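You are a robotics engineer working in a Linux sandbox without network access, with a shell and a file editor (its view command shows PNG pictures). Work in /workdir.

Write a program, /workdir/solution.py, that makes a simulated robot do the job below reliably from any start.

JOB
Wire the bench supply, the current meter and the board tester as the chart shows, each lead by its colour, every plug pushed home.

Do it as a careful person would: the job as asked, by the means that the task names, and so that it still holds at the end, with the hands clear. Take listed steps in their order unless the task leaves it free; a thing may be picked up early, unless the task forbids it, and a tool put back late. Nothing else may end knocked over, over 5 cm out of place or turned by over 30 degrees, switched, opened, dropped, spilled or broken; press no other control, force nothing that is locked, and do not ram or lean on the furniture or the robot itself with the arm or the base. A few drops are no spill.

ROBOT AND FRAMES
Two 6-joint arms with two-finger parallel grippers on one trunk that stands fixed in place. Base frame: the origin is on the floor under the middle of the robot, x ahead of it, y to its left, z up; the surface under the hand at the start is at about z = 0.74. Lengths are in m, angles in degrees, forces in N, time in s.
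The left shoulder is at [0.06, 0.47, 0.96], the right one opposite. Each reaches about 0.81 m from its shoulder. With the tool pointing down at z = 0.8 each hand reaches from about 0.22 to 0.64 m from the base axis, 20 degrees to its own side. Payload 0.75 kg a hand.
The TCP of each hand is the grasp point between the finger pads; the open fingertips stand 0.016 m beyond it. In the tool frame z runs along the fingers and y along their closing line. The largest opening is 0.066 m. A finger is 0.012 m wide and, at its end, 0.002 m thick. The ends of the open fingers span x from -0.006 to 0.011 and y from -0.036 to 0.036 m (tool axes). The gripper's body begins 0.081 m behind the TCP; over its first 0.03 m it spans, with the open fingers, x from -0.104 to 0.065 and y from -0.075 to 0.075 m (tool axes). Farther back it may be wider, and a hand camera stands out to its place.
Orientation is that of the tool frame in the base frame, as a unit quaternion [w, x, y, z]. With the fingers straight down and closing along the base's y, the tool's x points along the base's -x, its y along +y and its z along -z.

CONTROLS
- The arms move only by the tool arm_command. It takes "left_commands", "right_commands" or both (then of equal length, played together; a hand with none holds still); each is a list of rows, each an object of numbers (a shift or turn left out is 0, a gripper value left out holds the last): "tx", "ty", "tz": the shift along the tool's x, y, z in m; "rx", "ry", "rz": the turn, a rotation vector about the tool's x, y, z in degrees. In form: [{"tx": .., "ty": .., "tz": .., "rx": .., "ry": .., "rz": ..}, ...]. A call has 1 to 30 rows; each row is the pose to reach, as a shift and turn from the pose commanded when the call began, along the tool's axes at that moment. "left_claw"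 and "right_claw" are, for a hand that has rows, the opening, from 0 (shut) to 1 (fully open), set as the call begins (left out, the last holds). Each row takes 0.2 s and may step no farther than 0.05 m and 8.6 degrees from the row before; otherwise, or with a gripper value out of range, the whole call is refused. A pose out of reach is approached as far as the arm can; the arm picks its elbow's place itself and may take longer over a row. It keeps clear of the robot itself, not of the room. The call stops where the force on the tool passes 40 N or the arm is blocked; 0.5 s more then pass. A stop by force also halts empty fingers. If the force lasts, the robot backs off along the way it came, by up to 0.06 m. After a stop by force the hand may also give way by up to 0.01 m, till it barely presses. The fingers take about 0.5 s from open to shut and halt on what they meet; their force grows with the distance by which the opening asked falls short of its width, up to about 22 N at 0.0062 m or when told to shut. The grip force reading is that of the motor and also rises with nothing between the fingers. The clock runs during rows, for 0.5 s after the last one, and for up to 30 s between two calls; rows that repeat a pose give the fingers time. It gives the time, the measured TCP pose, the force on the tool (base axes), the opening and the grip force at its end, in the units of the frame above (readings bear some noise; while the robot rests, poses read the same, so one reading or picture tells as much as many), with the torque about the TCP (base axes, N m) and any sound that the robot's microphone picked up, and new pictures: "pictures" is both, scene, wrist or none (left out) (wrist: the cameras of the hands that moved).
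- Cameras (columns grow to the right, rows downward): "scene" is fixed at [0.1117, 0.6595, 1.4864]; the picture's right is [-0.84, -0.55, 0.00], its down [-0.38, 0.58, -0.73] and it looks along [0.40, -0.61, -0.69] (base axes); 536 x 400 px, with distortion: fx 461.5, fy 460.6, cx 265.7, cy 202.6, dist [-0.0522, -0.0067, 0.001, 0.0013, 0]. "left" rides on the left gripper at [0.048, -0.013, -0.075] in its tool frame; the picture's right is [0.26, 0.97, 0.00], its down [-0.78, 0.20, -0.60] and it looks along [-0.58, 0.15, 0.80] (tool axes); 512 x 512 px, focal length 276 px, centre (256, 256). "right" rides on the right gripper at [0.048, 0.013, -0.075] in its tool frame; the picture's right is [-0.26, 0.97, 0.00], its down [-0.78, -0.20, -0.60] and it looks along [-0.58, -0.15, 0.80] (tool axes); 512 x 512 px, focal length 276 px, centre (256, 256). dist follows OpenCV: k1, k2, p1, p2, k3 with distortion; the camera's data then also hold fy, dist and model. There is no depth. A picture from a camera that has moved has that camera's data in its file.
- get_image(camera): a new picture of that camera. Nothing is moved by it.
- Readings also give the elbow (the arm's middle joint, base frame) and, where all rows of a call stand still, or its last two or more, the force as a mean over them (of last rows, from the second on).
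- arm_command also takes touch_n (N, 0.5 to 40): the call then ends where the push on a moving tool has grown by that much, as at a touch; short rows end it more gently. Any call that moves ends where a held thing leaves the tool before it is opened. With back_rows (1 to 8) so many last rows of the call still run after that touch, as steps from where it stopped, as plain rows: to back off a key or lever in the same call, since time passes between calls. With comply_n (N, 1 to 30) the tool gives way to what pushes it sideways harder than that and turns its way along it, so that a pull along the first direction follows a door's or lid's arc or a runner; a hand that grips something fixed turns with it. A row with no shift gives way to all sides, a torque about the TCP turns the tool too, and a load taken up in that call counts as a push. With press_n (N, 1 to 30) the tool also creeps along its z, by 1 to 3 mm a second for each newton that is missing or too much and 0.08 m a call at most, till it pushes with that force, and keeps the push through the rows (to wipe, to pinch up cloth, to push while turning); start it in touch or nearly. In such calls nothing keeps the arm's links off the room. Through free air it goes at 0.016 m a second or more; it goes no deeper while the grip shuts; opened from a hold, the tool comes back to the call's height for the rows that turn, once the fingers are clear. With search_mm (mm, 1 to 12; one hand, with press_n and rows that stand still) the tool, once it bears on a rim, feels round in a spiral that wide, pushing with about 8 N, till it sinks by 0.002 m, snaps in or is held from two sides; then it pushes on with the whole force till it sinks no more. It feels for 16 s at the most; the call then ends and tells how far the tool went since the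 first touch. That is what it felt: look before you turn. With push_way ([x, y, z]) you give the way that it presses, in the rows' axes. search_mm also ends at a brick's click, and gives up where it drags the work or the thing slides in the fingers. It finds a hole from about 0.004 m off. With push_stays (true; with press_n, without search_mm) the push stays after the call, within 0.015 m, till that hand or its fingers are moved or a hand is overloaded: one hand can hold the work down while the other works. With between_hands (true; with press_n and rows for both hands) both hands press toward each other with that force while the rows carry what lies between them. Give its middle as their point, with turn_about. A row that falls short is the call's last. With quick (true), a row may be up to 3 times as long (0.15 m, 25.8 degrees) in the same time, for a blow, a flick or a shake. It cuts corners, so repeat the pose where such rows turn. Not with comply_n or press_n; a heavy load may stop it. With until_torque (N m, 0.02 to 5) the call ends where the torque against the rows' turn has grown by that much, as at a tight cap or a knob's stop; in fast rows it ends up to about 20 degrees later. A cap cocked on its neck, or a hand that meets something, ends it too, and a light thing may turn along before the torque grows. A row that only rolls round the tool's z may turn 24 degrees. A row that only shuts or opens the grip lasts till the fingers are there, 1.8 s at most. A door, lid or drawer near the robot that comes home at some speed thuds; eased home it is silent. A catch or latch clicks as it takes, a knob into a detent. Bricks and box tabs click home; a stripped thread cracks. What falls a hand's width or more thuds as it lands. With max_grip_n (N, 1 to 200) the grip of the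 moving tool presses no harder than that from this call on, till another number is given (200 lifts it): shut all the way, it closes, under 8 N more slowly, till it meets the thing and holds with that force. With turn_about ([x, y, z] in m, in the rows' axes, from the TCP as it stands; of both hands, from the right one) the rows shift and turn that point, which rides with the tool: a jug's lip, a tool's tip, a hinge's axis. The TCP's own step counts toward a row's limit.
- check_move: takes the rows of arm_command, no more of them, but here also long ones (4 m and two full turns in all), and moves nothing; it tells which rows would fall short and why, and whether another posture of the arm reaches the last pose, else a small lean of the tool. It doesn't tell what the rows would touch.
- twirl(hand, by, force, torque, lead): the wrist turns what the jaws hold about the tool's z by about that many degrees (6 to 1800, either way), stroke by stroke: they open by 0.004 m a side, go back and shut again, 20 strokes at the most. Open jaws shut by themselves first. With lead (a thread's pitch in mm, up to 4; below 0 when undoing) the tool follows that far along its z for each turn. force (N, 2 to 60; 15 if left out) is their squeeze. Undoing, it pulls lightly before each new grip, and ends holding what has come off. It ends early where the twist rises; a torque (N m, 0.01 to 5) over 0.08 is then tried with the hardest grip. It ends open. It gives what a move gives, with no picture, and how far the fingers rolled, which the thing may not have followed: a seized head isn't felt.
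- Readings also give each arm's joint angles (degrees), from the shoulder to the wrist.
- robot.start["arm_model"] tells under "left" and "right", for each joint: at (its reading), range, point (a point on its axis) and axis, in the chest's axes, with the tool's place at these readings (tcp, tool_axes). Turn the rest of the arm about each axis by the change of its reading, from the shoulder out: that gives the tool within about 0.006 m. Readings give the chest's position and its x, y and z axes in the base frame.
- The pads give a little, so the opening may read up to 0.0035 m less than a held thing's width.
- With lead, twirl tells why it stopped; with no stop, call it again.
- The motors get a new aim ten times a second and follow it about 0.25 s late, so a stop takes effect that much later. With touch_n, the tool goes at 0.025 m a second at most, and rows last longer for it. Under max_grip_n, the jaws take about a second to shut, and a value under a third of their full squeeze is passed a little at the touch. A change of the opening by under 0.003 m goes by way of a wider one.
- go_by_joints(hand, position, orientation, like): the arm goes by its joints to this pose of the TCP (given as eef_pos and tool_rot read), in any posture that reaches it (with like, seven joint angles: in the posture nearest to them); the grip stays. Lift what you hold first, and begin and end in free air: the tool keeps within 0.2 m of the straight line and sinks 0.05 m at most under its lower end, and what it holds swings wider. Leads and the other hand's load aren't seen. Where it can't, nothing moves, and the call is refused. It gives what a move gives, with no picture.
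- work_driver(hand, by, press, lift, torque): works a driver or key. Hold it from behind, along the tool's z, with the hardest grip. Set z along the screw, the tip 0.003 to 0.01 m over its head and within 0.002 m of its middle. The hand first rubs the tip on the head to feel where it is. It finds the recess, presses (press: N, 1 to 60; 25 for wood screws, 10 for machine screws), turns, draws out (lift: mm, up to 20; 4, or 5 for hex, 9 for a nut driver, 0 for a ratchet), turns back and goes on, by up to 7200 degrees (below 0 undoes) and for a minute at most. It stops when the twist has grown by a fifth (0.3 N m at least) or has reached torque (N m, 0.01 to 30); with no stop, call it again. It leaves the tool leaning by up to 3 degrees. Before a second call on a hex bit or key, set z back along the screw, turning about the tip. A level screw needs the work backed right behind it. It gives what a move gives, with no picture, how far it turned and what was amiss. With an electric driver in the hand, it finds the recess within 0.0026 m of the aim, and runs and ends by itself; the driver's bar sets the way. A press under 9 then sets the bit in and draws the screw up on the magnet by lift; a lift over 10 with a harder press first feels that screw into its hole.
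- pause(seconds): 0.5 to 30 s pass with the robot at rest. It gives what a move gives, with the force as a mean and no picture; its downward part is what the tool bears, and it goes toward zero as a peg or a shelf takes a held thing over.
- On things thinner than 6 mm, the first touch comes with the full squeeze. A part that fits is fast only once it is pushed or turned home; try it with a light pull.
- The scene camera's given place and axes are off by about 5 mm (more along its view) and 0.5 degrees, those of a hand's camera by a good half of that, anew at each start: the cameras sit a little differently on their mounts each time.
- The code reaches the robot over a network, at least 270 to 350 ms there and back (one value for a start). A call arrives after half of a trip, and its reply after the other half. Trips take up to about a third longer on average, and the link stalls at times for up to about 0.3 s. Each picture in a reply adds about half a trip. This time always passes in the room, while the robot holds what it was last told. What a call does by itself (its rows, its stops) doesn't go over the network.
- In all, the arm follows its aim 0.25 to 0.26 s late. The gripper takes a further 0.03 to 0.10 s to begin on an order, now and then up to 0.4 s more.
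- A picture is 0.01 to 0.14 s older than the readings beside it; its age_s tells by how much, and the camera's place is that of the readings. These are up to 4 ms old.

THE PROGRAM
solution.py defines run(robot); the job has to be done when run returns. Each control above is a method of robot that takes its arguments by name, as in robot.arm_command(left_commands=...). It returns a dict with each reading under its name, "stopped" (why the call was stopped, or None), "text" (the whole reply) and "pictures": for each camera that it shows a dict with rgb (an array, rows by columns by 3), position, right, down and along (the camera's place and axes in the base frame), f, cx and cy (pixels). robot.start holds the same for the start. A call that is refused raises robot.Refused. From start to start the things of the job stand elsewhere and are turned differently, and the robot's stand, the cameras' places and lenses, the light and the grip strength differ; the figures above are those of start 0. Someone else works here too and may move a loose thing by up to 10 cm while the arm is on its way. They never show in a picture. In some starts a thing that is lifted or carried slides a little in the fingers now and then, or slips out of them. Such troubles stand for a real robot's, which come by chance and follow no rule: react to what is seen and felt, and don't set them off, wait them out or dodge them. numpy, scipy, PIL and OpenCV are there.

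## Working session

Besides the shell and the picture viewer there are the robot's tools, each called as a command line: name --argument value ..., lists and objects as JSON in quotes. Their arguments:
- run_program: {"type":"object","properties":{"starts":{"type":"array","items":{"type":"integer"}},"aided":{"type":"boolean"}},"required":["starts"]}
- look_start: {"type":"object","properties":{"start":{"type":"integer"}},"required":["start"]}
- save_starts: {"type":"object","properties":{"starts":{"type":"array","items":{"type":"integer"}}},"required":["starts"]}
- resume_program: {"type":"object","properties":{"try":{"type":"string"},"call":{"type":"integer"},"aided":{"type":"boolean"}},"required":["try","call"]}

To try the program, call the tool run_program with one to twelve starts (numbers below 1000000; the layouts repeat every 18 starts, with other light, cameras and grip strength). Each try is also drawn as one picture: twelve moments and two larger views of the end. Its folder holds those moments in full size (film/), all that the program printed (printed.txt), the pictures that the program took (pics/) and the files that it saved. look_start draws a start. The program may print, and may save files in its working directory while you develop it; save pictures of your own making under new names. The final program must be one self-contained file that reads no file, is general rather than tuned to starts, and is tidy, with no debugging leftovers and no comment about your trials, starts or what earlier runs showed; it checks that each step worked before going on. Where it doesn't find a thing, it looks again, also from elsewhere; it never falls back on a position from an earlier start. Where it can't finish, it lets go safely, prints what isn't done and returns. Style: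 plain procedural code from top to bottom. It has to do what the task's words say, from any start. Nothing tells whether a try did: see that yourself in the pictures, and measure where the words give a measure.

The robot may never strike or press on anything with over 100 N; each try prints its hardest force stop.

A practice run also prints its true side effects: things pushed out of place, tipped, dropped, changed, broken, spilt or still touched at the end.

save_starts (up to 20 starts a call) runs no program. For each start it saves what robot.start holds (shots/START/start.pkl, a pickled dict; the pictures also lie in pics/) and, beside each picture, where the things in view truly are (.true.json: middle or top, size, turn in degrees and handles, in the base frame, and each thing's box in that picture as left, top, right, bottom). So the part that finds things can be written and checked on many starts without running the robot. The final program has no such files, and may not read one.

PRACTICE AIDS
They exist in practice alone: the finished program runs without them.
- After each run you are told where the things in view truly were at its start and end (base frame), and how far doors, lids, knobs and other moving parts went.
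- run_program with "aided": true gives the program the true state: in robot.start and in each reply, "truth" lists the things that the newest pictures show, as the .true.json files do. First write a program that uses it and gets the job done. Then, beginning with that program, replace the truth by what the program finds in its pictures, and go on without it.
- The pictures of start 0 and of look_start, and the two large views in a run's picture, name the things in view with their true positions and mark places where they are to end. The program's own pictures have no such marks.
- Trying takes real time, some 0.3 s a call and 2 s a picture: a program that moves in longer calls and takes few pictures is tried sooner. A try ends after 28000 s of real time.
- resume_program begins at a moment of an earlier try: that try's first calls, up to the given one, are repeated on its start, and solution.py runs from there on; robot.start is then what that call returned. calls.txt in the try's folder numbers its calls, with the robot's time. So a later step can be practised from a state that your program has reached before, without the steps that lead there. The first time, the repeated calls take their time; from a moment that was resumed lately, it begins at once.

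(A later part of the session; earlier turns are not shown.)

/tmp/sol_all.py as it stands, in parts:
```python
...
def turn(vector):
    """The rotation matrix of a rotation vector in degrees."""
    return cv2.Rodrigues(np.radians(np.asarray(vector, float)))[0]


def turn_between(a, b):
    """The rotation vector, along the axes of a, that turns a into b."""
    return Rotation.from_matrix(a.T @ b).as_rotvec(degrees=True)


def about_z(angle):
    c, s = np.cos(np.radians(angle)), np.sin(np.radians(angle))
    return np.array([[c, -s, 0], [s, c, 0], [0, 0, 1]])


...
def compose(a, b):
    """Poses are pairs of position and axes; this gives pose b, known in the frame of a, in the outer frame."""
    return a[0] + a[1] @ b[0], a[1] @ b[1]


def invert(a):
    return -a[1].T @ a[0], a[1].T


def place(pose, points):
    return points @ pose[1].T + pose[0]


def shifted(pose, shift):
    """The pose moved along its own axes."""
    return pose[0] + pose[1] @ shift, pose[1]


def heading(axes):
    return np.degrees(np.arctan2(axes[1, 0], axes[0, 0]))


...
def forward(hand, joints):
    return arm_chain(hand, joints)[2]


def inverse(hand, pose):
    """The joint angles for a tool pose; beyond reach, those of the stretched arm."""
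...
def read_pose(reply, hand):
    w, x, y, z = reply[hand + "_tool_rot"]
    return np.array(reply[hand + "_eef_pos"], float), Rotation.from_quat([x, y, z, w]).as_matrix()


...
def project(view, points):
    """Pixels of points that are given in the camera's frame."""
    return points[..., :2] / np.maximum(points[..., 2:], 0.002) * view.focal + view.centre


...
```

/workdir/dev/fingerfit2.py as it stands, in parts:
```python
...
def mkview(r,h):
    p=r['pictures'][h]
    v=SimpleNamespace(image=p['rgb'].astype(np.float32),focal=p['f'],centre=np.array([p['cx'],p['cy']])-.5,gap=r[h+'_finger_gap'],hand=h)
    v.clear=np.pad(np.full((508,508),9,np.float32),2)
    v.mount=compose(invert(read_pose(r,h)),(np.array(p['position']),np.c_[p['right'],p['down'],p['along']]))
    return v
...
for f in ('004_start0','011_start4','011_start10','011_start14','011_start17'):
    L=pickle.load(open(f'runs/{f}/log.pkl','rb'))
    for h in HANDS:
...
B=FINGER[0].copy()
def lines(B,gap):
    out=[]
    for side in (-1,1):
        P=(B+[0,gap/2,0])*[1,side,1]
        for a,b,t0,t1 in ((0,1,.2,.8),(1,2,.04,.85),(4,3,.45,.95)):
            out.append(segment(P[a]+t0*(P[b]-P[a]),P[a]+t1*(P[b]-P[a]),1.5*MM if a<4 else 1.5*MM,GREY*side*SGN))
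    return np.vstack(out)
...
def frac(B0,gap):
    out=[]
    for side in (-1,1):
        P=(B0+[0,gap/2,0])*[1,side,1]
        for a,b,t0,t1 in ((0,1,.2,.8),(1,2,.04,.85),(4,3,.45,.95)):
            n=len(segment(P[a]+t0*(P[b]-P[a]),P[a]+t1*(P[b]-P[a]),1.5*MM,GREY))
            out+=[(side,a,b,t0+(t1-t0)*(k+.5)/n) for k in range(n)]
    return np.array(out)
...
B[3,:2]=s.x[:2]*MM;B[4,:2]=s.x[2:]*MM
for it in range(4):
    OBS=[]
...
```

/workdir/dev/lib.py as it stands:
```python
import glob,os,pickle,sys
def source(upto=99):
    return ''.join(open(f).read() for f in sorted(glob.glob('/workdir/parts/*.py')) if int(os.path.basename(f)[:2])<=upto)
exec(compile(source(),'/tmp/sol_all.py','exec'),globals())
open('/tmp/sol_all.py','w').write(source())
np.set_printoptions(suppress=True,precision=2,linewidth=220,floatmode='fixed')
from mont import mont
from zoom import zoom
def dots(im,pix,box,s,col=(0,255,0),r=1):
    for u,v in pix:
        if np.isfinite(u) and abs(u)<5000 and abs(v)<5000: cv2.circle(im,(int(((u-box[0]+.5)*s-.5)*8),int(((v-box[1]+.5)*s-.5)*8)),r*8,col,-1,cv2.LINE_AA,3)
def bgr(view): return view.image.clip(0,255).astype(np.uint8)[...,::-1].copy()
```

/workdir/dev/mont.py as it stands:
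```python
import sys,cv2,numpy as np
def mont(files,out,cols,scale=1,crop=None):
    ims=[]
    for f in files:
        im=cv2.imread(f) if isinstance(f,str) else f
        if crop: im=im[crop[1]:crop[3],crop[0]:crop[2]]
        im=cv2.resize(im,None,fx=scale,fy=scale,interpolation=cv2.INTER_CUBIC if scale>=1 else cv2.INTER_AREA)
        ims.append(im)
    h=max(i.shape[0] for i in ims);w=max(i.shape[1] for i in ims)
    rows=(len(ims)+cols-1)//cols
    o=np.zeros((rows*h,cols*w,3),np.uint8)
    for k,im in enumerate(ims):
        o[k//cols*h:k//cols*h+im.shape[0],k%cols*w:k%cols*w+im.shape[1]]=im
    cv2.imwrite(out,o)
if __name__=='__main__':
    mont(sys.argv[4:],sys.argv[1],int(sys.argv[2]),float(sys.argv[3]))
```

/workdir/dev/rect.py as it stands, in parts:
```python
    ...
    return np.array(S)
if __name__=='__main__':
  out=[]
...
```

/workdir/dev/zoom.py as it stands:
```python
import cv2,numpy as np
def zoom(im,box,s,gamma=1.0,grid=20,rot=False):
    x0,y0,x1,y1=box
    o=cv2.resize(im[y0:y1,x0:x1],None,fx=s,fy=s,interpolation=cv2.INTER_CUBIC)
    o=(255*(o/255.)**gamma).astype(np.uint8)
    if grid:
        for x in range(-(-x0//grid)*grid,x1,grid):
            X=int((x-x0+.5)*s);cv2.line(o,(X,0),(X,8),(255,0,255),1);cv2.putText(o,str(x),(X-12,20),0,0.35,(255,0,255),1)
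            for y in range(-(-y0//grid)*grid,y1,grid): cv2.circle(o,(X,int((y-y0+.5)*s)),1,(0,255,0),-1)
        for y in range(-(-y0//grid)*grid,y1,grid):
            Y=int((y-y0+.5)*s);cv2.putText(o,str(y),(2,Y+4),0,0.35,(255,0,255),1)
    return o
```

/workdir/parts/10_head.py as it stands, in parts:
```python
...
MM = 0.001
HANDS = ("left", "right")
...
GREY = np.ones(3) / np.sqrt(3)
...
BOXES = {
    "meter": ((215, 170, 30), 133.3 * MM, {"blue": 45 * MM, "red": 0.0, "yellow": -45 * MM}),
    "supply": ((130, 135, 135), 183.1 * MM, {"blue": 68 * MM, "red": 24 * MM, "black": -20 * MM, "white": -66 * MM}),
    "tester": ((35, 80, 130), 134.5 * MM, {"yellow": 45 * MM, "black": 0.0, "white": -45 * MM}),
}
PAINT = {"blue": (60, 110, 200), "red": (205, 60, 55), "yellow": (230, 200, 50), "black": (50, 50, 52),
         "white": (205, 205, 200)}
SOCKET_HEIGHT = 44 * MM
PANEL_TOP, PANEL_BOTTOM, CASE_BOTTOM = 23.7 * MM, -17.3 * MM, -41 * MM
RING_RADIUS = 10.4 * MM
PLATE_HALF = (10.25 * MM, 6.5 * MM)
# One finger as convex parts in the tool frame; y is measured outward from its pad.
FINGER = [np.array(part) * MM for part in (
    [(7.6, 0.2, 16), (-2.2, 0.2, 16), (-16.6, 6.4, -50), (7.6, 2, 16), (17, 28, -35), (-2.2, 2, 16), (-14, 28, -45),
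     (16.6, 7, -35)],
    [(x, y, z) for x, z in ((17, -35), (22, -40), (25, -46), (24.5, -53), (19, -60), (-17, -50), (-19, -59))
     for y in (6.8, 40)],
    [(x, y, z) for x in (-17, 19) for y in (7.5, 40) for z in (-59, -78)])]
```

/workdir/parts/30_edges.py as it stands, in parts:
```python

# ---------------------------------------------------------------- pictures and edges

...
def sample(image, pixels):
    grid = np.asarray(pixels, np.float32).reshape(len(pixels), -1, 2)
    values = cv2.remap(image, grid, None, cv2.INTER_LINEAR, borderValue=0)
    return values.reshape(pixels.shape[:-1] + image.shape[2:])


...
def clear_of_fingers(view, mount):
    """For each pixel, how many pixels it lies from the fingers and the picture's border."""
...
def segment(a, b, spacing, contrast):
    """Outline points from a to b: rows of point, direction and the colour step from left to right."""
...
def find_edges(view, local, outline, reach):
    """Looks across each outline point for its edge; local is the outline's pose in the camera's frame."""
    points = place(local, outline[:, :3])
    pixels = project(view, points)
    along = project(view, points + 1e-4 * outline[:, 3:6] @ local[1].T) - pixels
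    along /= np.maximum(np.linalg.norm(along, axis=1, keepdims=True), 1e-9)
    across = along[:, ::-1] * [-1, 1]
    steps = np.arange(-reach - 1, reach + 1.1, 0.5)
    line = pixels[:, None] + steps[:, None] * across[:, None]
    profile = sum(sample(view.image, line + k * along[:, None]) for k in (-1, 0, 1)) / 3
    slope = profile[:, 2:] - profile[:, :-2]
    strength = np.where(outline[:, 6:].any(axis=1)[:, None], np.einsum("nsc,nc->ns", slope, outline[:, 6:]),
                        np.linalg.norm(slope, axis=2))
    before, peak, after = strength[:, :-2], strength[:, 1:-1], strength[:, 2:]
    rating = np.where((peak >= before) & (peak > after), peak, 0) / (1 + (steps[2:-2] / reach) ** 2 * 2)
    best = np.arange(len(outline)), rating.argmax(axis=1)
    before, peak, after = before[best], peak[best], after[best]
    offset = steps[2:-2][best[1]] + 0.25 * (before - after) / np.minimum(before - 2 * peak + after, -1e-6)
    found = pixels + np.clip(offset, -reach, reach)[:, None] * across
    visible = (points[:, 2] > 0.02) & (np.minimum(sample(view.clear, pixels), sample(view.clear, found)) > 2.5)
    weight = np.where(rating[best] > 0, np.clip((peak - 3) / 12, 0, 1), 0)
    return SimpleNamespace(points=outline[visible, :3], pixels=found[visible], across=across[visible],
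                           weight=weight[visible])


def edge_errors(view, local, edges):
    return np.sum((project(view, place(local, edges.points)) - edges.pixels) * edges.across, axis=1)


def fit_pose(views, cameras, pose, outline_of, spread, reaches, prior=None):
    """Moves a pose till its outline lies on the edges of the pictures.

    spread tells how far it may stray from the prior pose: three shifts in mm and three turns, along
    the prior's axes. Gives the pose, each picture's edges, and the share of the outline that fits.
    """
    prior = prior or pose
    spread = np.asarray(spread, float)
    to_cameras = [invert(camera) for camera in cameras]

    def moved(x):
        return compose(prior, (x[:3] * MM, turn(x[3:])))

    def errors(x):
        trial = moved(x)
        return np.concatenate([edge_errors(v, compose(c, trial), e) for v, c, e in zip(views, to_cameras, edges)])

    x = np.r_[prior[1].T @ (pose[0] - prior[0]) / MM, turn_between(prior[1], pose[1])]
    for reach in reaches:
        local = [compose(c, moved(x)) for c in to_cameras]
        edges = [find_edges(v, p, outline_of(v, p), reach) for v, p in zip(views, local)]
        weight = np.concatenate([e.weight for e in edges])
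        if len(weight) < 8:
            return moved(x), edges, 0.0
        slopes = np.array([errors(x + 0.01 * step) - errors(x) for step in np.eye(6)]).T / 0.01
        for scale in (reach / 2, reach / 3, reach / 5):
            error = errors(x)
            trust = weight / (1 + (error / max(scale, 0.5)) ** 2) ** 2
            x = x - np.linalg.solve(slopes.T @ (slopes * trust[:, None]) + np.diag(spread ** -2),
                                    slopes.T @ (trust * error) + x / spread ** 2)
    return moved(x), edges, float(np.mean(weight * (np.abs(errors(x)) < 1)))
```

View /workdir/v/a.png

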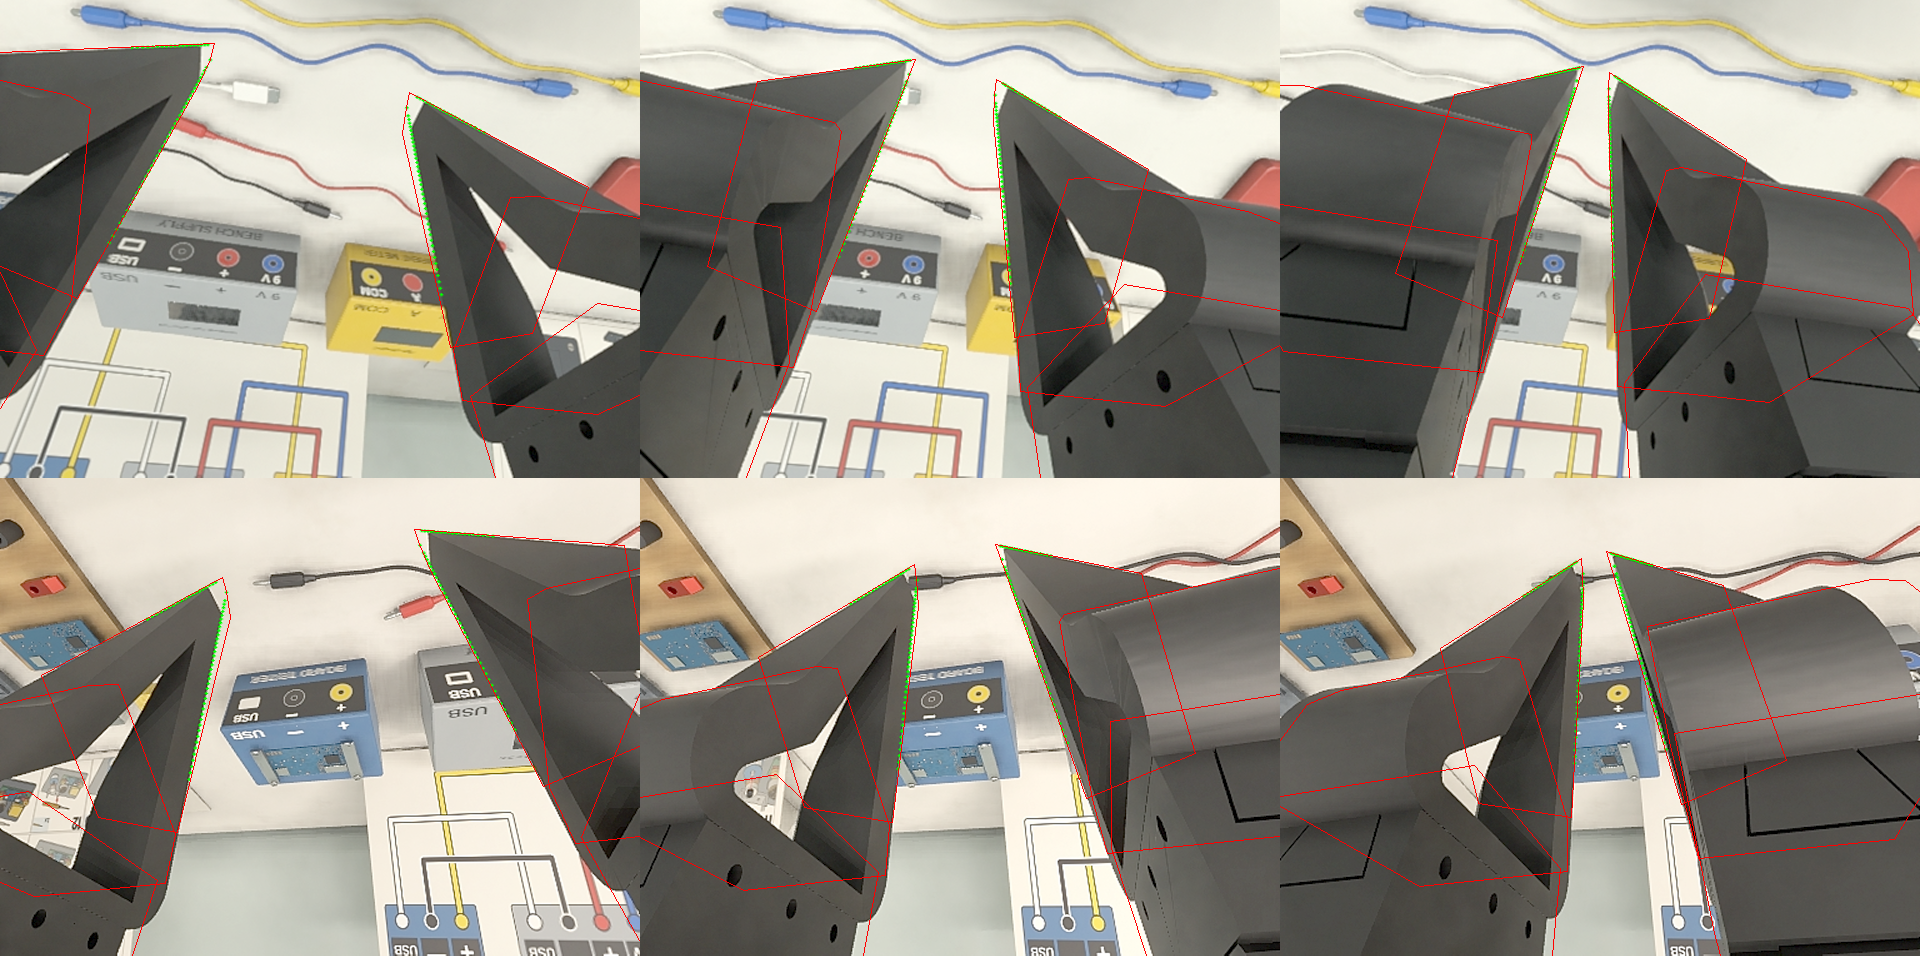

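```bash
cd /workdir; python3 - <<'E'
s=open('dev/fingerfit2.py').read()
s=s.replace("for it in range(4):","""def r1(x):
    o=[]
    for g,side,a,b in ((65.9,-1,(160,194),(40,420)),(65.9,1,(330,233),(372,455)),(29.8,-1,(207.5,205),(115,438)),(29.8,1,(286,222),(306,450)),(12.1,-1,(231,211),(155,445)),(12.1,1,(264,216),(272,450))):
        a=np.array(a,float);n=(np.array(b)-a)[::-1]*[1,-1];n/=np.linalg.norm(n)
        P=np.array([[x[0],side*(g/2+x[1]),-50]])*MM
        o+=list((project(v,place(invert(m),P))-a)@n)
    return o
s=least_squares(r1,[-17,6]);print(s.x,s.fun)
B[2,:2]=s.x*MM;B[3,:2]=[8*MM,.3*MM]
for it in range(3):""")
s=s.replace("1.5*MM if a<4 else 1.5*MM","(.4 if a==0 else 1.5)*MM").replace("P[a]+t1*(P[b]-P[a]),1.5*MM,GREY))","P[a]+t1*(P[b]-P[a]),(.4 if a==0 else 1.5)*MM,GREY))")
open('dev/fingerfit2.py','w').write(s)
E
python3 dev/fingerfit2.py > /tmp/o; head -20 /tmp/o; tail -18 /tmp/o
```

```text
[ 8.07 -0.30 18.36 22.37] [-0.63 -2.70 -0.55 -1.36  0.12 -1.07  0.29 -1.46  0.11  1.29 -0.21 -0.74]
[-25.95   6.74] [-8.01 -2.81  0.68 -2.63  0.94 -2.95]
004_start0 left [ 1.12 -0.84 -3.87] [ 49.20 -13.85 -78.64] [-0.21  0.25 -0.04] 0.9
004_start0 right [ 3.06 -4.42 -6.76] [ 51.88   9.12 -81.53] [-0.34 -0.39  0.22] 0.82
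011_start4 left [-0.63  2.20 -3.88] [ 47.24 -10.53 -78.70] [-0.10  0.13  0.03] 0.92
011_start4 right [-0.99 -0.49 -2.62] [ 48.40  12.13 -77.39] [-0.29 -0.61 -0.04] 0.95
011_start10 left [-2.73 -0.58 -1.98] [ 45.68 -13.55 -76.78] [-0.04  0.26 -0.10] 0.92
011_start10 right [ 1.38  1.36 -3.64] [ 48.73  14.41 -78.07] [-0.34 -0.60  0.07] 0.83
011_start14 left [-0.97 -0.13  3.76] [ 47.08 -12.68 -71.05] [-0.16  0.31 -0.18] 0.86
011_start14 right [-2.72  2.22 -0.25] [ 46.01  14.01 -74.76] [-0.10 -0.30  0.10] 0.89
011_start17 left [-0.65  1.66 -0.70] [ 47.81 -11.11 -75.54] [-0.10  0.07 -0.17] 0.87
011_start17 right [-1.54  2.04 -2.07] [ 45.81  15.09 -76.53] [-0.08 -0.13  0.24] 0.89
[[  7.60   0.04  16.00]
 [ -1.74  -0.08  16.00]
 [-25.71   6.59 -50.00]
 [  8.04   1.70  16.00]
 [ 18.28  23.96 -35.00]
 [ -2.20   2.00  16.00]
 [-14.00  28.00 -45.00]
 [ 16.60   7.00 -35.00]] 0.10902241684883618
004_start0 left [ 2.12 -0.34 -3.15] [ 50.20 -13.36 -77.92] [-0.08  0.07  0.09] 0.9
004_start0 right [ 4.02 -4.77 -5.90] [ 52.84   8.77 -80.67] [-0.24 -0.27  0.11] 0.83
011_start4 left [ 0.36  2.61 -3.19] [ 48.23 -10.13 -78.01] [ 0.01 -0.03  0.11] 0.94
011_start4 right [-0.02 -0.89 -1.91] [ 49.37  11.73 -76.68] [-0.15 -0.46 -0.15] 0.96
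011_start10 left [-1.75 -0.13 -1.33] [ 46.67 -13.11 -76.12] [0.08 0.10 0.01] 0.93
011_start10 right [ 2.38  0.84 -2.85] [ 49.73  13.89 -77.27] [-0.22 -0.41 -0.08] 0.86
011_start14 left [0.11 0.49 4.43] [ 48.16 -12.05 -70.38] [-0.03  0.05 -0.04] 0.92
011_start14 right [-1.72  1.72  0.36] [ 47.01  13.51 -74.15] [ 0.05 -0.11 -0.03] 0.9
011_start17 left [0.30 1.99 0.06] [ 48.76 -10.78 -74.79] [ 0.02 -0.04 -0.07] 0.89
011_start17 right [-0.55  1.51 -1.47] [ 46.80  14.56 -75.93] [0.07 0.08 0.10] 0.91
[[  7.60   0.00  16.00]
 [ -0.58  -0.07  16.00]
 [-24.52   6.59 -50.00]
 [  9.19   1.86  16.00]
 [ 19.47  24.00 -35.00]
 [ -2.20   2.00  16.00]
 [-14.00  28.00 -45.00]
 [ 16.60   7.00 -35.00]] 0.10011633065307184
```

View /workdir/v/a.png

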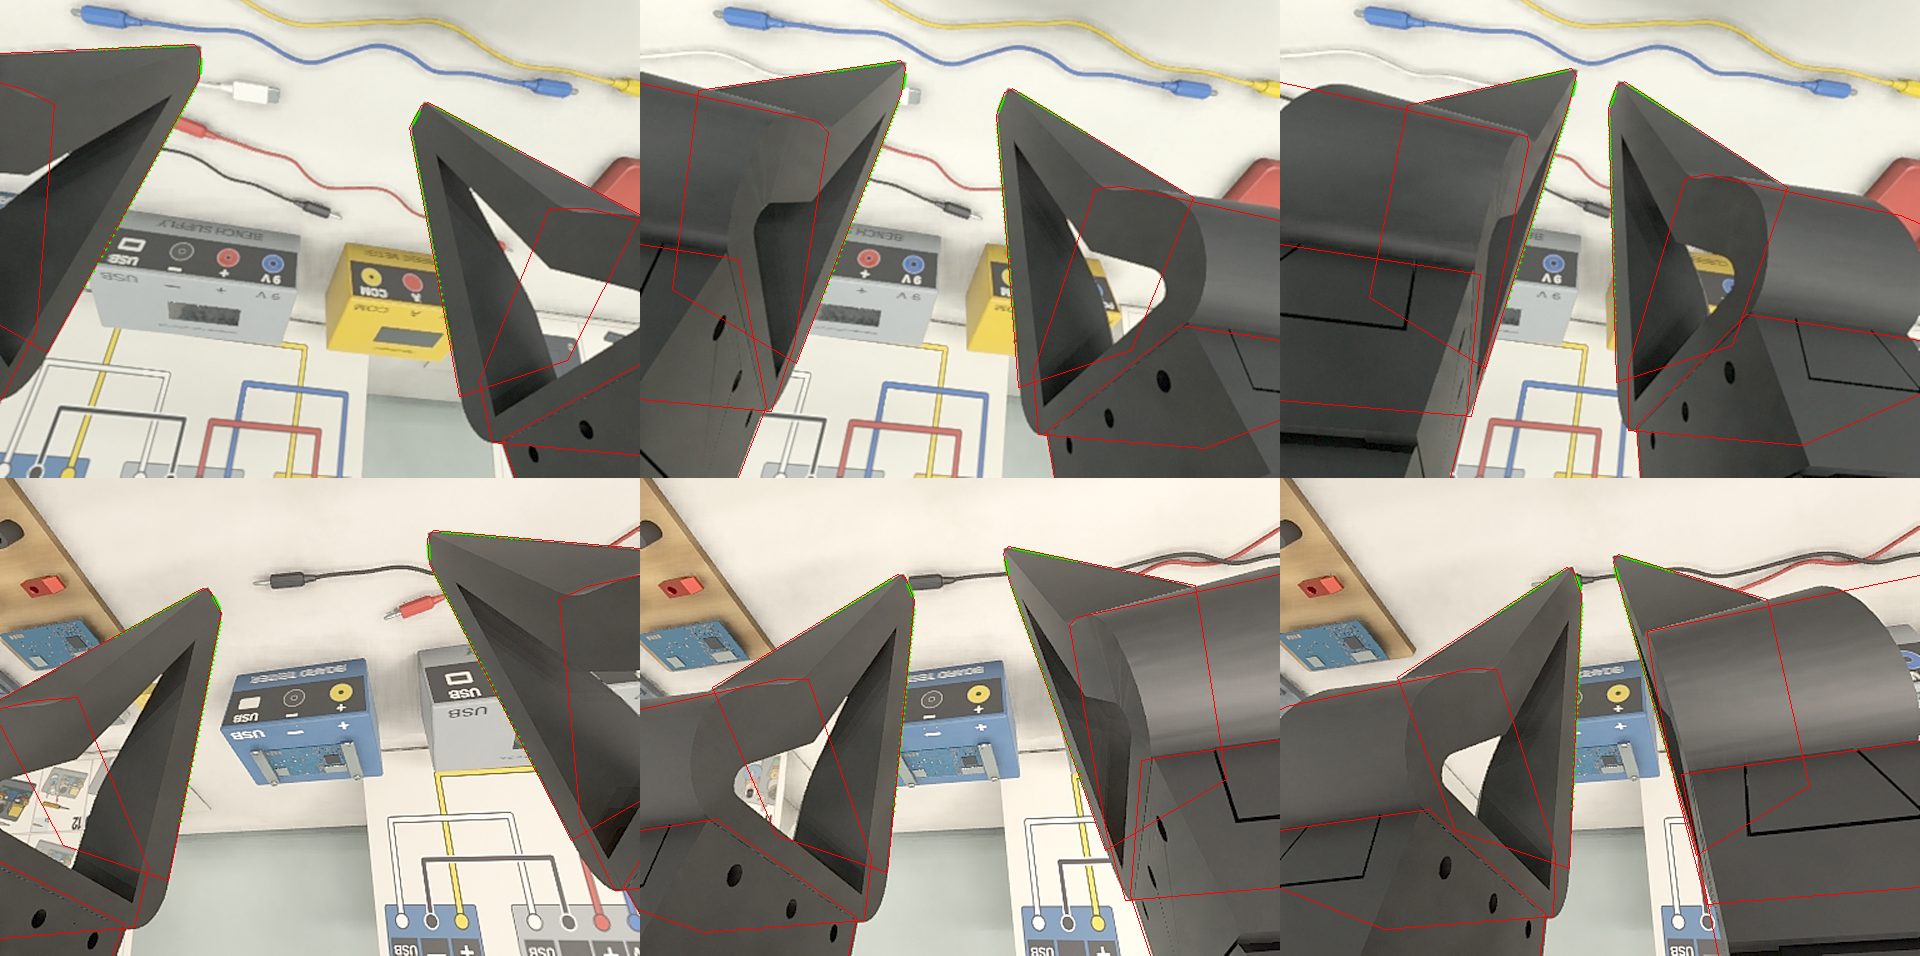

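```bash
cd /workdir; python3 - <<'E'
s=open('parts/10_head.py').read()
a=s.index('FINGER = ')
s=s[:a]+'''FINGER = [np.array(part) * MM for part in (
    [(8.3, 0, 16), (-1.1, 0, 16), (-25, 6.6, -50), (8.7, 1.9, 16), (19, 24, -35), (-1.1, 2, 16), (-14, 26, -45),
     (16.6, 7, -35)],
    [(x, y, z) for x, z in ((17, -35), (22, -40), (25, -46), (24.5, -53), (19, -60), (-25, -50), (-23, -58))
     for y in (6.8, 40)],
    [(x, y, z) for x in (-18, 19) for y in (7.5, 40) for z in (-59, -76)])]
'''
open('parts/10_head.py','w').write(s)
s=open('parts/30_edges.py').read()
a=s.index('def fit_pose')
s=s[:a]+'''def fit_pose(views, cameras, pose, outline_of, spread, reaches, prior=None):
    """Moves a pose till its outline lies on the edges of the pictures.

    spread tells how far it may stray from the prior pose: three shifts in mm and three turns, along
    the prior's axes. Gives the pose, its covariance, the number of outline points in view, and the
    share of them that lie on an edge.
    """
    prior = prior or pose
    spread = np.asarray(spread, float)
    to_cameras = [invert(camera) for camera in cameras]

    def moved(x):
        return compose(prior, (x[:3] * MM, turn(x[3:])))

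    def errors(x):
        trial = moved(x)
        return np.concatenate([edge_errors(v, compose(c, trial), e) for v, c, e in zip(views, to_cameras, edges)])

    x = np.r_[prior[1].T @ (pose[0] - prior[0]) / MM, turn_between(prior[1], pose[1])]
    for reach in reaches:
        local = [compose(c, moved(x)) for c in to_cameras]
        edges = [find_edges(v, p, outline_of(v, p), reach) for v, p in zip(views, local)]
        weight = np.concatenate([e.weight for e in edges])
        if len(weight) < 8:
            return SimpleNamespace(pose=moved(x), covariance=np.diag(spread ** 2), count=0, share=0.0)
        slopes = (np.array([errors(x + 0.01 * step) for step in np.eye(6)]) - errors(x)).T / 0.01
        for scale in (reach, reach / 2, reach / 3):
            error = errors(x)
            trust = weight / (1 + (error / max(scale, 0.7)) ** 2) ** 2
            covariance = np.linalg.inv(slopes.T @ (slopes * trust[:, None]) + np.diag(spread ** -2))
            x = x - covariance @ (slopes.T @ (trust * error) + x / spread ** 2)
    share = float(np.mean(weight * (np.abs(errors(x)) < 1)))
    return SimpleNamespace(pose=moved(x), covariance=covariance, count=len(weight), share=share)
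'''
s=s.replace('''    points = place(local, outline[:, :3])
    pixels = project(view, points)
''','''    if not len(outline):
        return SimpleNamespace(points=np.zeros((0, 3)), pixels=np.zeros((0, 2)), across=np.zeros((0, 2)), weight=[])
    points = place(local, outline[:, :3])
    pixels = project(view, points)
''')
open('parts/30_edges.py','w').write(s)
E
cat > parts/40_calib.py <<'E'


# ---------------------------------------------------------------- calibration on the instrument fronts

def true_pose(arm, joints):
    """Where the tool really is at these joint readings."""
    position, axes = forward(arm.hand, joints + arm.offsets)
    return position + arm.shift, axes


def joints_for(arm, pose):
    """The joint readings at which the tool really has this pose."""
    return inverse(arm.hand, (pose[0] - arm.shift, pose[1])) - arm.offsets


def camera_of(job, view):
    arm = job.arms[view.hand]
    return compose(true_pose(arm, view.joints), arm.mount)


def view_of(job, reply, hand):
    picture = reply["pictures"][hand]
    view = SimpleNamespace(hand=hand, image=np.asarray(picture["rgb"], np.float32), focal=picture["f"],
                           centre=np.array([picture["cx"], picture["cy"]]) - 0.5, gap=reply[hand + "_finger_gap"],
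                           joints=inverse(hand, read_pose(reply, hand)))
    view.clear = clear_of_fingers(view, job.arms[hand].mount)
    return view


def finger_outline(view, _):
    rows = []
    for side in (-1, 1):
        blade = (FINGER[0] + [0, view.gap / 2, 0]) * [1, side, 1]
        for a, b, begin, end, spacing in ((0, 1, 0.2, 0.8, 0.4), (1, 2, 0.04, 0.85, 1.5), (4, 3, 0.45, 0.95, 1.5)):
            span = blade[b] - blade[a]
            rows.append(segment(blade[a] + begin * span, blade[a] + end * span, spacing * MM, side * GREY))
    return np.vstack(rows)


def calibrate_mount(arm, views):
    """Finds the camera's place on the hand from the outline of the fingers."""
    whole = np.pad(np.full(np.subtract(views[0].clear.shape, 8), 9, np.float32), 4)
    bare = [SimpleNamespace(**{**vars(view), "clear": whole}) for view in views]
    fit = fit_pose(bare, [(np.zeros(3), np.eye(3))] * len(views), invert(arm.mount), finger_outline,
                   (4, 4, 4, 0.3, 0.3, 0.3), (24, 16, 10, 6, 3, 2), invert(arm.given_mount))
    if fit.share > 0.4:
        arm.mount = invert(fit.pose)
    for view in views:
        view.clear = clear_of_fingers(view, arm.mount)
    return fit.share > 0.4


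def front_outline(name):
    """The borders of an instrument's panel and sockets; x points into the case, y left, z up."""
    colour, width, sockets = BOXES[name]
    step = np.subtract(PAINT["black"], colour)
    shapes = [(0, width / 2, PANEL_TOP, PANEL_BOTTOM, step / np.linalg.norm(step))]
    rows = []
    for lead, y in sockets.items():
        if lead == "white":
            shapes.append((y, PLATE_HALF[0], PLATE_HALF[1], -PLATE_HALF[1], GREY))
        else:
            angle = np.linspace(0, 2 * np.pi, 28, endpoint=False)
            zero, c, s = np.zeros(28), np.cos(angle), np.sin(angle)
            rows.append(np.c_[zero, y + RING_RADIUS * c, RING_RADIUS * s, zero, -s, c, np.tile(GREY, (28, 1))])
    for y, half, top, bottom, contrast in shapes:
        corners = np.array([(0, y + half, top), (0, y - half, top), (0, y - half, bottom), (0, y + half, bottom)])
        for a, b in zip(corners, np.roll(corners, -1, axis=0)):
            trim = 2 * MM * (b - a) / np.linalg.norm(b - a)
            rows.append(segment(a + trim, b - trim, 3 * MM, contrast))
    return np.vstack(rows)


def match_front(view, camera, name, pose, margin):
    """Slides a drawing of the front over the picture, within its plane; gives the match and the best pose."""
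    colour, width, sockets = BOXES[name]
    cell = 1.5 * MM

    def grid(wide, high):
        columns, rows = int((width / 2 + wide) / cell), int(high / cell)
        return np.meshgrid(np.arange(-columns, columns + 1) * cell, np.arange(-26 - rows, 19 + rows) * cell)

    y, z = grid(0, 0)
    drawing = np.where(((z > PANEL_BOTTOM) & (z < PANEL_TOP))[..., None], PAINT["black"], colour).astype(np.float32)
    for lead, middle in sockets.items():
        plate = (abs(y - middle) < PLATE_HALF[0]) & (abs(z) < PLATE_HALF[1])
        drawing[plate if lead == "white" else np.hypot(y - middle, z) < RING_RADIUS] = PAINT[lead]
    y, z = grid(*margin)
    pixels = project(view, place(compose(invert(camera), pose), np.dstack([0 * y, y, z])))
    seen = np.repeat((sample(view.clear, pixels) > 1)[..., None], 3, axis=2).astype(np.float32)
    image, drawing = (sample(view.image, pixels) - 100) * seen, drawing - 100

    def sums(a, b):
        return cv2.matchTemplate(a, b, cv2.TM_CCORR)

    ones = np.ones_like(drawing)
    count, mean_image, mean_drawing = np.maximum(sums(seen, ones), 1), sums(image, ones), sums(seen, drawing)
    scatter = (sums(image ** 2, ones) - mean_image ** 2 / count) * (sums(seen, drawing ** 2) - mean_drawing ** 2 / count)
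    match = (sums(image, drawing) - mean_image * mean_drawing / count) / np.sqrt(np.maximum(scatter, 1e6))
    match *= np.clip((count / ones.size - 0.2) / 0.25, 0, 1) * (0.8 + 0.2 * count / ones.size)
    best = np.unravel_index(match.argmax(), match.shape)
    rise, left = (np.array(best) - (np.array(match.shape) - 1) / 2) * cell
    return float(match[best]), shifted(pose, [0, left, rise])


def sight_boxes(job, view):
    """Notes where the picture shows the instrument fronts; those not known yet are searched for widely."""
    camera = camera_of(job, view)
    for name in BOXES:
        if name in job.boxes:
            guesses, margin = [job.boxes[name]], (0.03, 0.03)
        else:
            guesses = [(np.array([x, camera[0][1], job.table + SOCKET_HEIGHT]), about_z(yaw))
                       for x in np.arange(0.40, 0.65, 0.03) for yaw in (-12, 0, 12)]
            margin = (0.4, 0.04)
        match, pose = max((match_front(view, camera, name, guess, margin) for guess in guesses), key=lambda m: m[0])
        distance = np.linalg.norm(pose[0] - camera[0])
        if match < 0.5 or distance > 0.45 or pose[1][:, 0] @ (pose[0] - camera[0]) < 0.4 * distance:
            continue
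        outline = front_outline(name)
        spread = (15, 10, 10, 3, 3, 3) if name in job.boxes else (30, 20, 20, 4, 4, 8)
        fit = fit_pose([view], [camera], pose, lambda *_: outline, spread, (6, 4, 3, 2, 2))
        if fit.share > 0.55 and fit.count > 50:
            weight = np.linalg.cholesky(np.linalg.inv(0.3 * fit.covariance + np.diag([0.04] * 3 + [0.005] * 3))).T
            job.sightings.append(SimpleNamespace(hand=view.hand, joints=view.joints, name=name, weight=weight,
                                                 local=compose(invert(camera), fit.pose)))
            job.boxes.setdefault(name, (fit.pose[0], about_z(heading(fit.pose[1]))))


def calibrate(job):
    """Fits the joint offsets of both arms and the places of the instruments to all sightings."""
    names = list(job.boxes)
    arms = [job.arms[hand] for hand in HANDS]

    def adopt(x):
        for arm, values in zip(arms, x[:18].reshape(2, 9)):
            arm.offsets, arm.shift = values[:6], values[6:] * MM
        job.table = x[18] * MM
        for name, (ahead, left, yaw) in zip(names, x[19:].reshape(-1, 3)):
            job.boxes[name] = np.array([ahead * MM, left * MM, job.table + SOCKET_HEIGHT]), about_z(yaw)

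    def errors(x):
        adopt(x)
        seen = [compose(invert(job.boxes[s.name]), compose(camera_of(job, s), s.local)) for s in job.sightings]
        slips = np.c_[[pose[0] / MM for pose in seen],
                      Rotation.from_matrix([pose[1] for pose in seen]).as_rotvec(degrees=True)]
        return np.r_[np.einsum("nij,nj->ni", [s.weight for s in job.sightings], slips).ravel(),
                     x[:18] / np.tile([3, 2, 2, 3, 3, 3, 2, 2, 2], 2), (x[18] - 740) / 3]

    if job.sightings:
        start = np.concatenate([np.r_[arm.offsets, arm.shift / MM] for arm in arms] + [[job.table / MM]]
                               + [np.r_[job.boxes[n][0][:2] / MM, heading(job.boxes[n][1])] for n in names])
        adopt(least_squares(errors, start, loss="soft_l1", f_scale=2, max_nfev=15).x)


def new_job(robot):
    job = SimpleNamespace(robot=robot, reply=robot.start, arms={}, boxes={}, sightings=[], table=0.74)
    for hand in HANDS:
        picture = robot.start["pictures"][hand]
        axes = Rotation.from_matrix(np.c_[picture["right"], picture["down"], picture["along"]]).as_matrix()
        command = read_pose(robot.start, hand)
        mount = compose(invert(command), (np.array(picture["position"], float), axes))
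        job.arms[hand] = SimpleNamespace(hand=hand, command=command, mount=mount, given_mount=mount,
                                         offsets=np.zeros(6), shift=np.zeros(3))
    return job
E
cat > dev/caltest.py <<'E'
import sys; sys.path.insert(0,'dev')
from lib import *
import time
def report(job):
    for h in HANDS:
        a=job.arms[h];print('  ',h,a.offsets,a.shift/MM,(a.mount[0]-a.given_mount[0])/MM)
    print('  ',job.table,{n:np.r_[b[0][:2]/MM,heading(b[1])].round(1).tolist() for n,b in job.boxes.items()})
def slips(job):
    seen = [compose(invert(job.boxes[s.name]), compose(camera_of(job, s), s.local)) for s in job.sightings]
    return np.c_[[pose[0] / MM for pose in seen], Rotation.from_matrix([pose[1] for pose in seen]).as_rotvec(degrees=True)]
def build(f):
    L=pickle.load(open(f'runs/{f}/log.pkl','rb'))
    job=new_job(SimpleNamespace(start=L[0]));job.V=[]
    for h in HANDS:
        V=[view_of(job,r,h) for r in L[1:] if h in r['pictures'] and r[h+'_finger_gap']>.06]
        calibrate_mount(job.arms[h],V[:4])
        for v in V:
            v.clear=clear_of_fingers(v,job.arms[h].mount)
            n=len(job.sightings);t=time.time();sight_boxes(job,v);t1=time.time();calibrate(job)
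            for s in job.sightings[n:]: s.view=v
            job.V.append(v)
    return job
if __name__=='__main__':
  J={}
  for f in sys.argv[1:]:
    t=time.time();job=build(f);print(f,len(job.V),len(job.sightings),time.time()-t);report(job)
    S=slips(job);W=np.einsum("nij,nj->ni", [s.weight for s in job.sightings], S)
    print('   rms',np.sqrt((S**2).mean(0)),'chi',np.sqrt((W**2).mean(0)))
    job.robot=job.reply=None;pickle.dump(job,open(f'/tmp/job_{f}.pkl','wb'))
E
python3 dev/caltest.py 004_start0 011_start4 011_start10 011_start14 011_start17
```

```text
004_start0 48 46 63.36723971366882
   left [ 0.42 -0.26 -0.65 -0.11 -1.62 -2.19] [-0.03  0.86 -0.27] [ 1.96 -0.52 -3.07]
   right [-0.74  0.11 -1.14  0.04  1.00 -0.66] [ 0.03 -0.86 -1.60] [ 3.75 -4.87 -6.11]
   0.745221691766027 {'meter': [498.4, 251.3, -0.5], 'supply': [496.3, 36.4, -0.5], 'tester': [495.2, -178.0, -0.2]}
   rms [0.58 0.59 0.55 0.28 0.65 0.22] chi [1.40 2.61 1.67 1.14 2.56 1.15]
011_start4 14 16 16.837134838104248
   left [-0.00 -0.51 -0.97  0.54  0.24 -3.02] [-0.00  0.00 -2.23] [ 0.14  2.68 -3.41]
   right [-0.00 -0.26 -0.95  3.27  0.52 -3.91] [-0.00  0.00 -0.26] [-0.29 -0.97 -2.10]
   0.7489069795295872 {'meter': [544.8, 301.0, -0.3], 'supply': [543.3, 86.0, -0.3], 'tester': [535.0, -110.6, 1.1]}
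   rms [1.17 0.62 1.14 0.26 0.65 0.40] chi [0.98 2.25 2.73 1.06 1.63 0.62]
011_start10 14 12 23.193355798721313
   left [ 1.30 -0.05 -1.08  0.54  0.89  1.95] [-0.03  0.23  0.97] [-1.73 -0.08 -1.58]
   right [ 0.10 -2.29  1.10 -3.49 -0.29 -0.36] [ 0.03 -0.23 -4.99] [ 2.41  0.88 -2.86]
   0.7484806137613016 {'meter': [485.8, 190.6, -1.8], 'supply': [478.9, -24.6, -1.5], 'tester': [495.2, -234.9, -1.8]}
   rms [2.92 1.42 3.97 0.72 1.47 0.73] chi [0.96 1.26 6.20 0.60 2.59 1.50]
011_start14 14 15 18.28058624267578
   left [ 0.65  0.13 -0.56 -3.39  2.70  3.25] [-0.01  2.29 -0.00] [0.06 0.63 4.40]
   right [ 0.33 -0.07 -0.97  0.32  1.57  2.65] [ 0.01 -2.29 -1.97] [-1.58  1.68  0.17]
   0.7453433859804929 {'meter': [485.5, 208.6, 0.1], 'supply': [485.3, -7.0, 0.4], 'tester': [487.2, -222.4, 0.7]}
   rms [1.16 0.72 0.90 0.27 0.61 0.39] chi [1.26 2.62 1.60 0.94 2.03 0.99]
011_start17 14 17 16.87906765937805
   left [-0.00 -0.29 -0.06 -2.88 -1.35 -0.75] [-0.00 -0.00  0.96] [-0.04  2.12 -0.18]
   right [ 0.00  0.65 -1.61 -2.69  0.47  3.76] [-0.00 -0.00 -2.74] [-0.66  1.55 -1.56]
   0.743434724422914 {'meter': [497.2, 315.1, 1.4], 'supply': [501.3, 100.3, 1.2], 'tester': [498.8, -129.2, -0.9]}
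   rms [1.71 5.30 6.68 0.44 1.30 0.44] chi [17.73  1.70  3.09  1.12  2.01  0.72]
```

```bash
cd /workdir; cat > dev/calshow.py <<'E'
import sys; sys.path.insert(0,'dev')
from caltest import *
job=pickle.load(open(f'/tmp/job_{sys.argv[1]}.pkl','rb'))
S=slips(job);ims=[]
for i,(s,e) in enumerate(zip(job.sightings,S)):
    print(i,s.hand,s.name,e,'w',s.weight@e,'d',round(np.linalg.norm(s.local[0]),3))
    v=s.view;o=front_outline(s.name);pix=project(v,place(s.local,o[:,:3]))
    c=np.clip(pix.mean(0),[110,70],[400,440]).astype(int);box=(c[0]-110,c[1]-70,c[0]+110,c[1]+70)
    im=zoom(bgr(v),box,2.1,1,0);dots(im,pix,box,2.1);im=im[::-1,::-1].copy();cv2.putText(im,str(i),(3,14),0,.5,(255,0,255));ims.append(im)
mont(ims[:20],'v/a.png',4)
E
python3 dev/calshow.py 011_start17
```

```text
0 left meter [-0.27 -0.04  0.65 -0.10 -0.39 -0.11] w [ 1.20  0.40  0.37  0.00 -0.95 -0.16] d 0.274
1 left supply [  2.87 -21.53 -27.02   0.80  -4.00   0.80] w [-72.85  -0.16  -9.78  -0.89  -2.91   0.57] d 0.331
2 left meter [ 0.76  0.68 -0.34  0.58  0.19  0.46] w [ 1.12  0.30  0.67  0.99 -0.34  0.95] d 0.338
3 left meter [ 0.46 -0.27 -0.51 -0.21  0.63 -0.04] w [ 0.90 -1.66 -2.05 -1.87  2.21 -0.13] d 0.229
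4 left meter [-1.70 -1.29  0.59  0.25 -2.00  0.21] w [-2.12  1.30  0.48  0.50 -1.48  0.30] d 0.364
5 left supply [ 1.39  0.62 -0.78  0.20  1.03  0.27] w [ 1.18  2.06 -1.20  0.13  2.95  0.78] d 0.237
6 left meter [-3.08 -3.20  1.68 -0.52 -1.20 -0.61] w [-1.05 -2.35 -0.20 -0.17 -1.35 -1.62] d 0.262
7 left meter [ 1.93  0.66 -1.74 -0.71  0.51 -0.90] w [-0.28  0.25 -1.64 -0.52  1.54 -1.24] d 0.364
8 left supply [-1.48 -0.21  1.65 -0.26 -0.07 -0.29] w [ 0.31 -1.22  3.27 -0.21 -0.24 -0.47] d 0.322
9 left meter [ 2.23  0.95 -1.96 -0.65  0.49 -0.83] w [-0.26  0.78 -1.83 -0.40  1.45 -1.14] d 0.365
10 left supply [-0.77  0.07  1.13 -0.08  0.11 -0.04] w [ 0.93  0.23  2.51 -0.33  0.34 -0.06] d 0.324
11 right tester [ 1.97  0.46 -1.49 -0.23  1.12 -0.32] w [ 2.18  1.91 -1.65  0.45  3.61 -0.63] d 0.269
12 right tester [ 2.19 -0.29 -2.13 -0.49  0.85 -0.28] w [ 0.10 -4.43 -2.22 -1.12  1.04 -0.32] d 0.257
13 right tester [ 0.82  0.15 -0.73  0.24  1.56 -0.09] w [-0.20  2.68  0.05  2.78  4.10 -0.23] d 0.248
14 right tester [-1.36 -0.04  0.70 -0.09 -0.56 -0.02] w [-2.38 -0.73  1.29 -0.54 -1.96 -0.04] d 0.199
15 right tester [-1.91 -0.24  1.37 -0.36  0.36 -0.30] w [-2.34 -1.13  3.57 -0.82  1.09 -0.51] d 0.315
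16 right tester [-0.51  0.18  1.56 -0.61  0.37 -0.35] w [ 2.97  0.60  3.94 -2.24  1.12 -0.60] d 0.318
```

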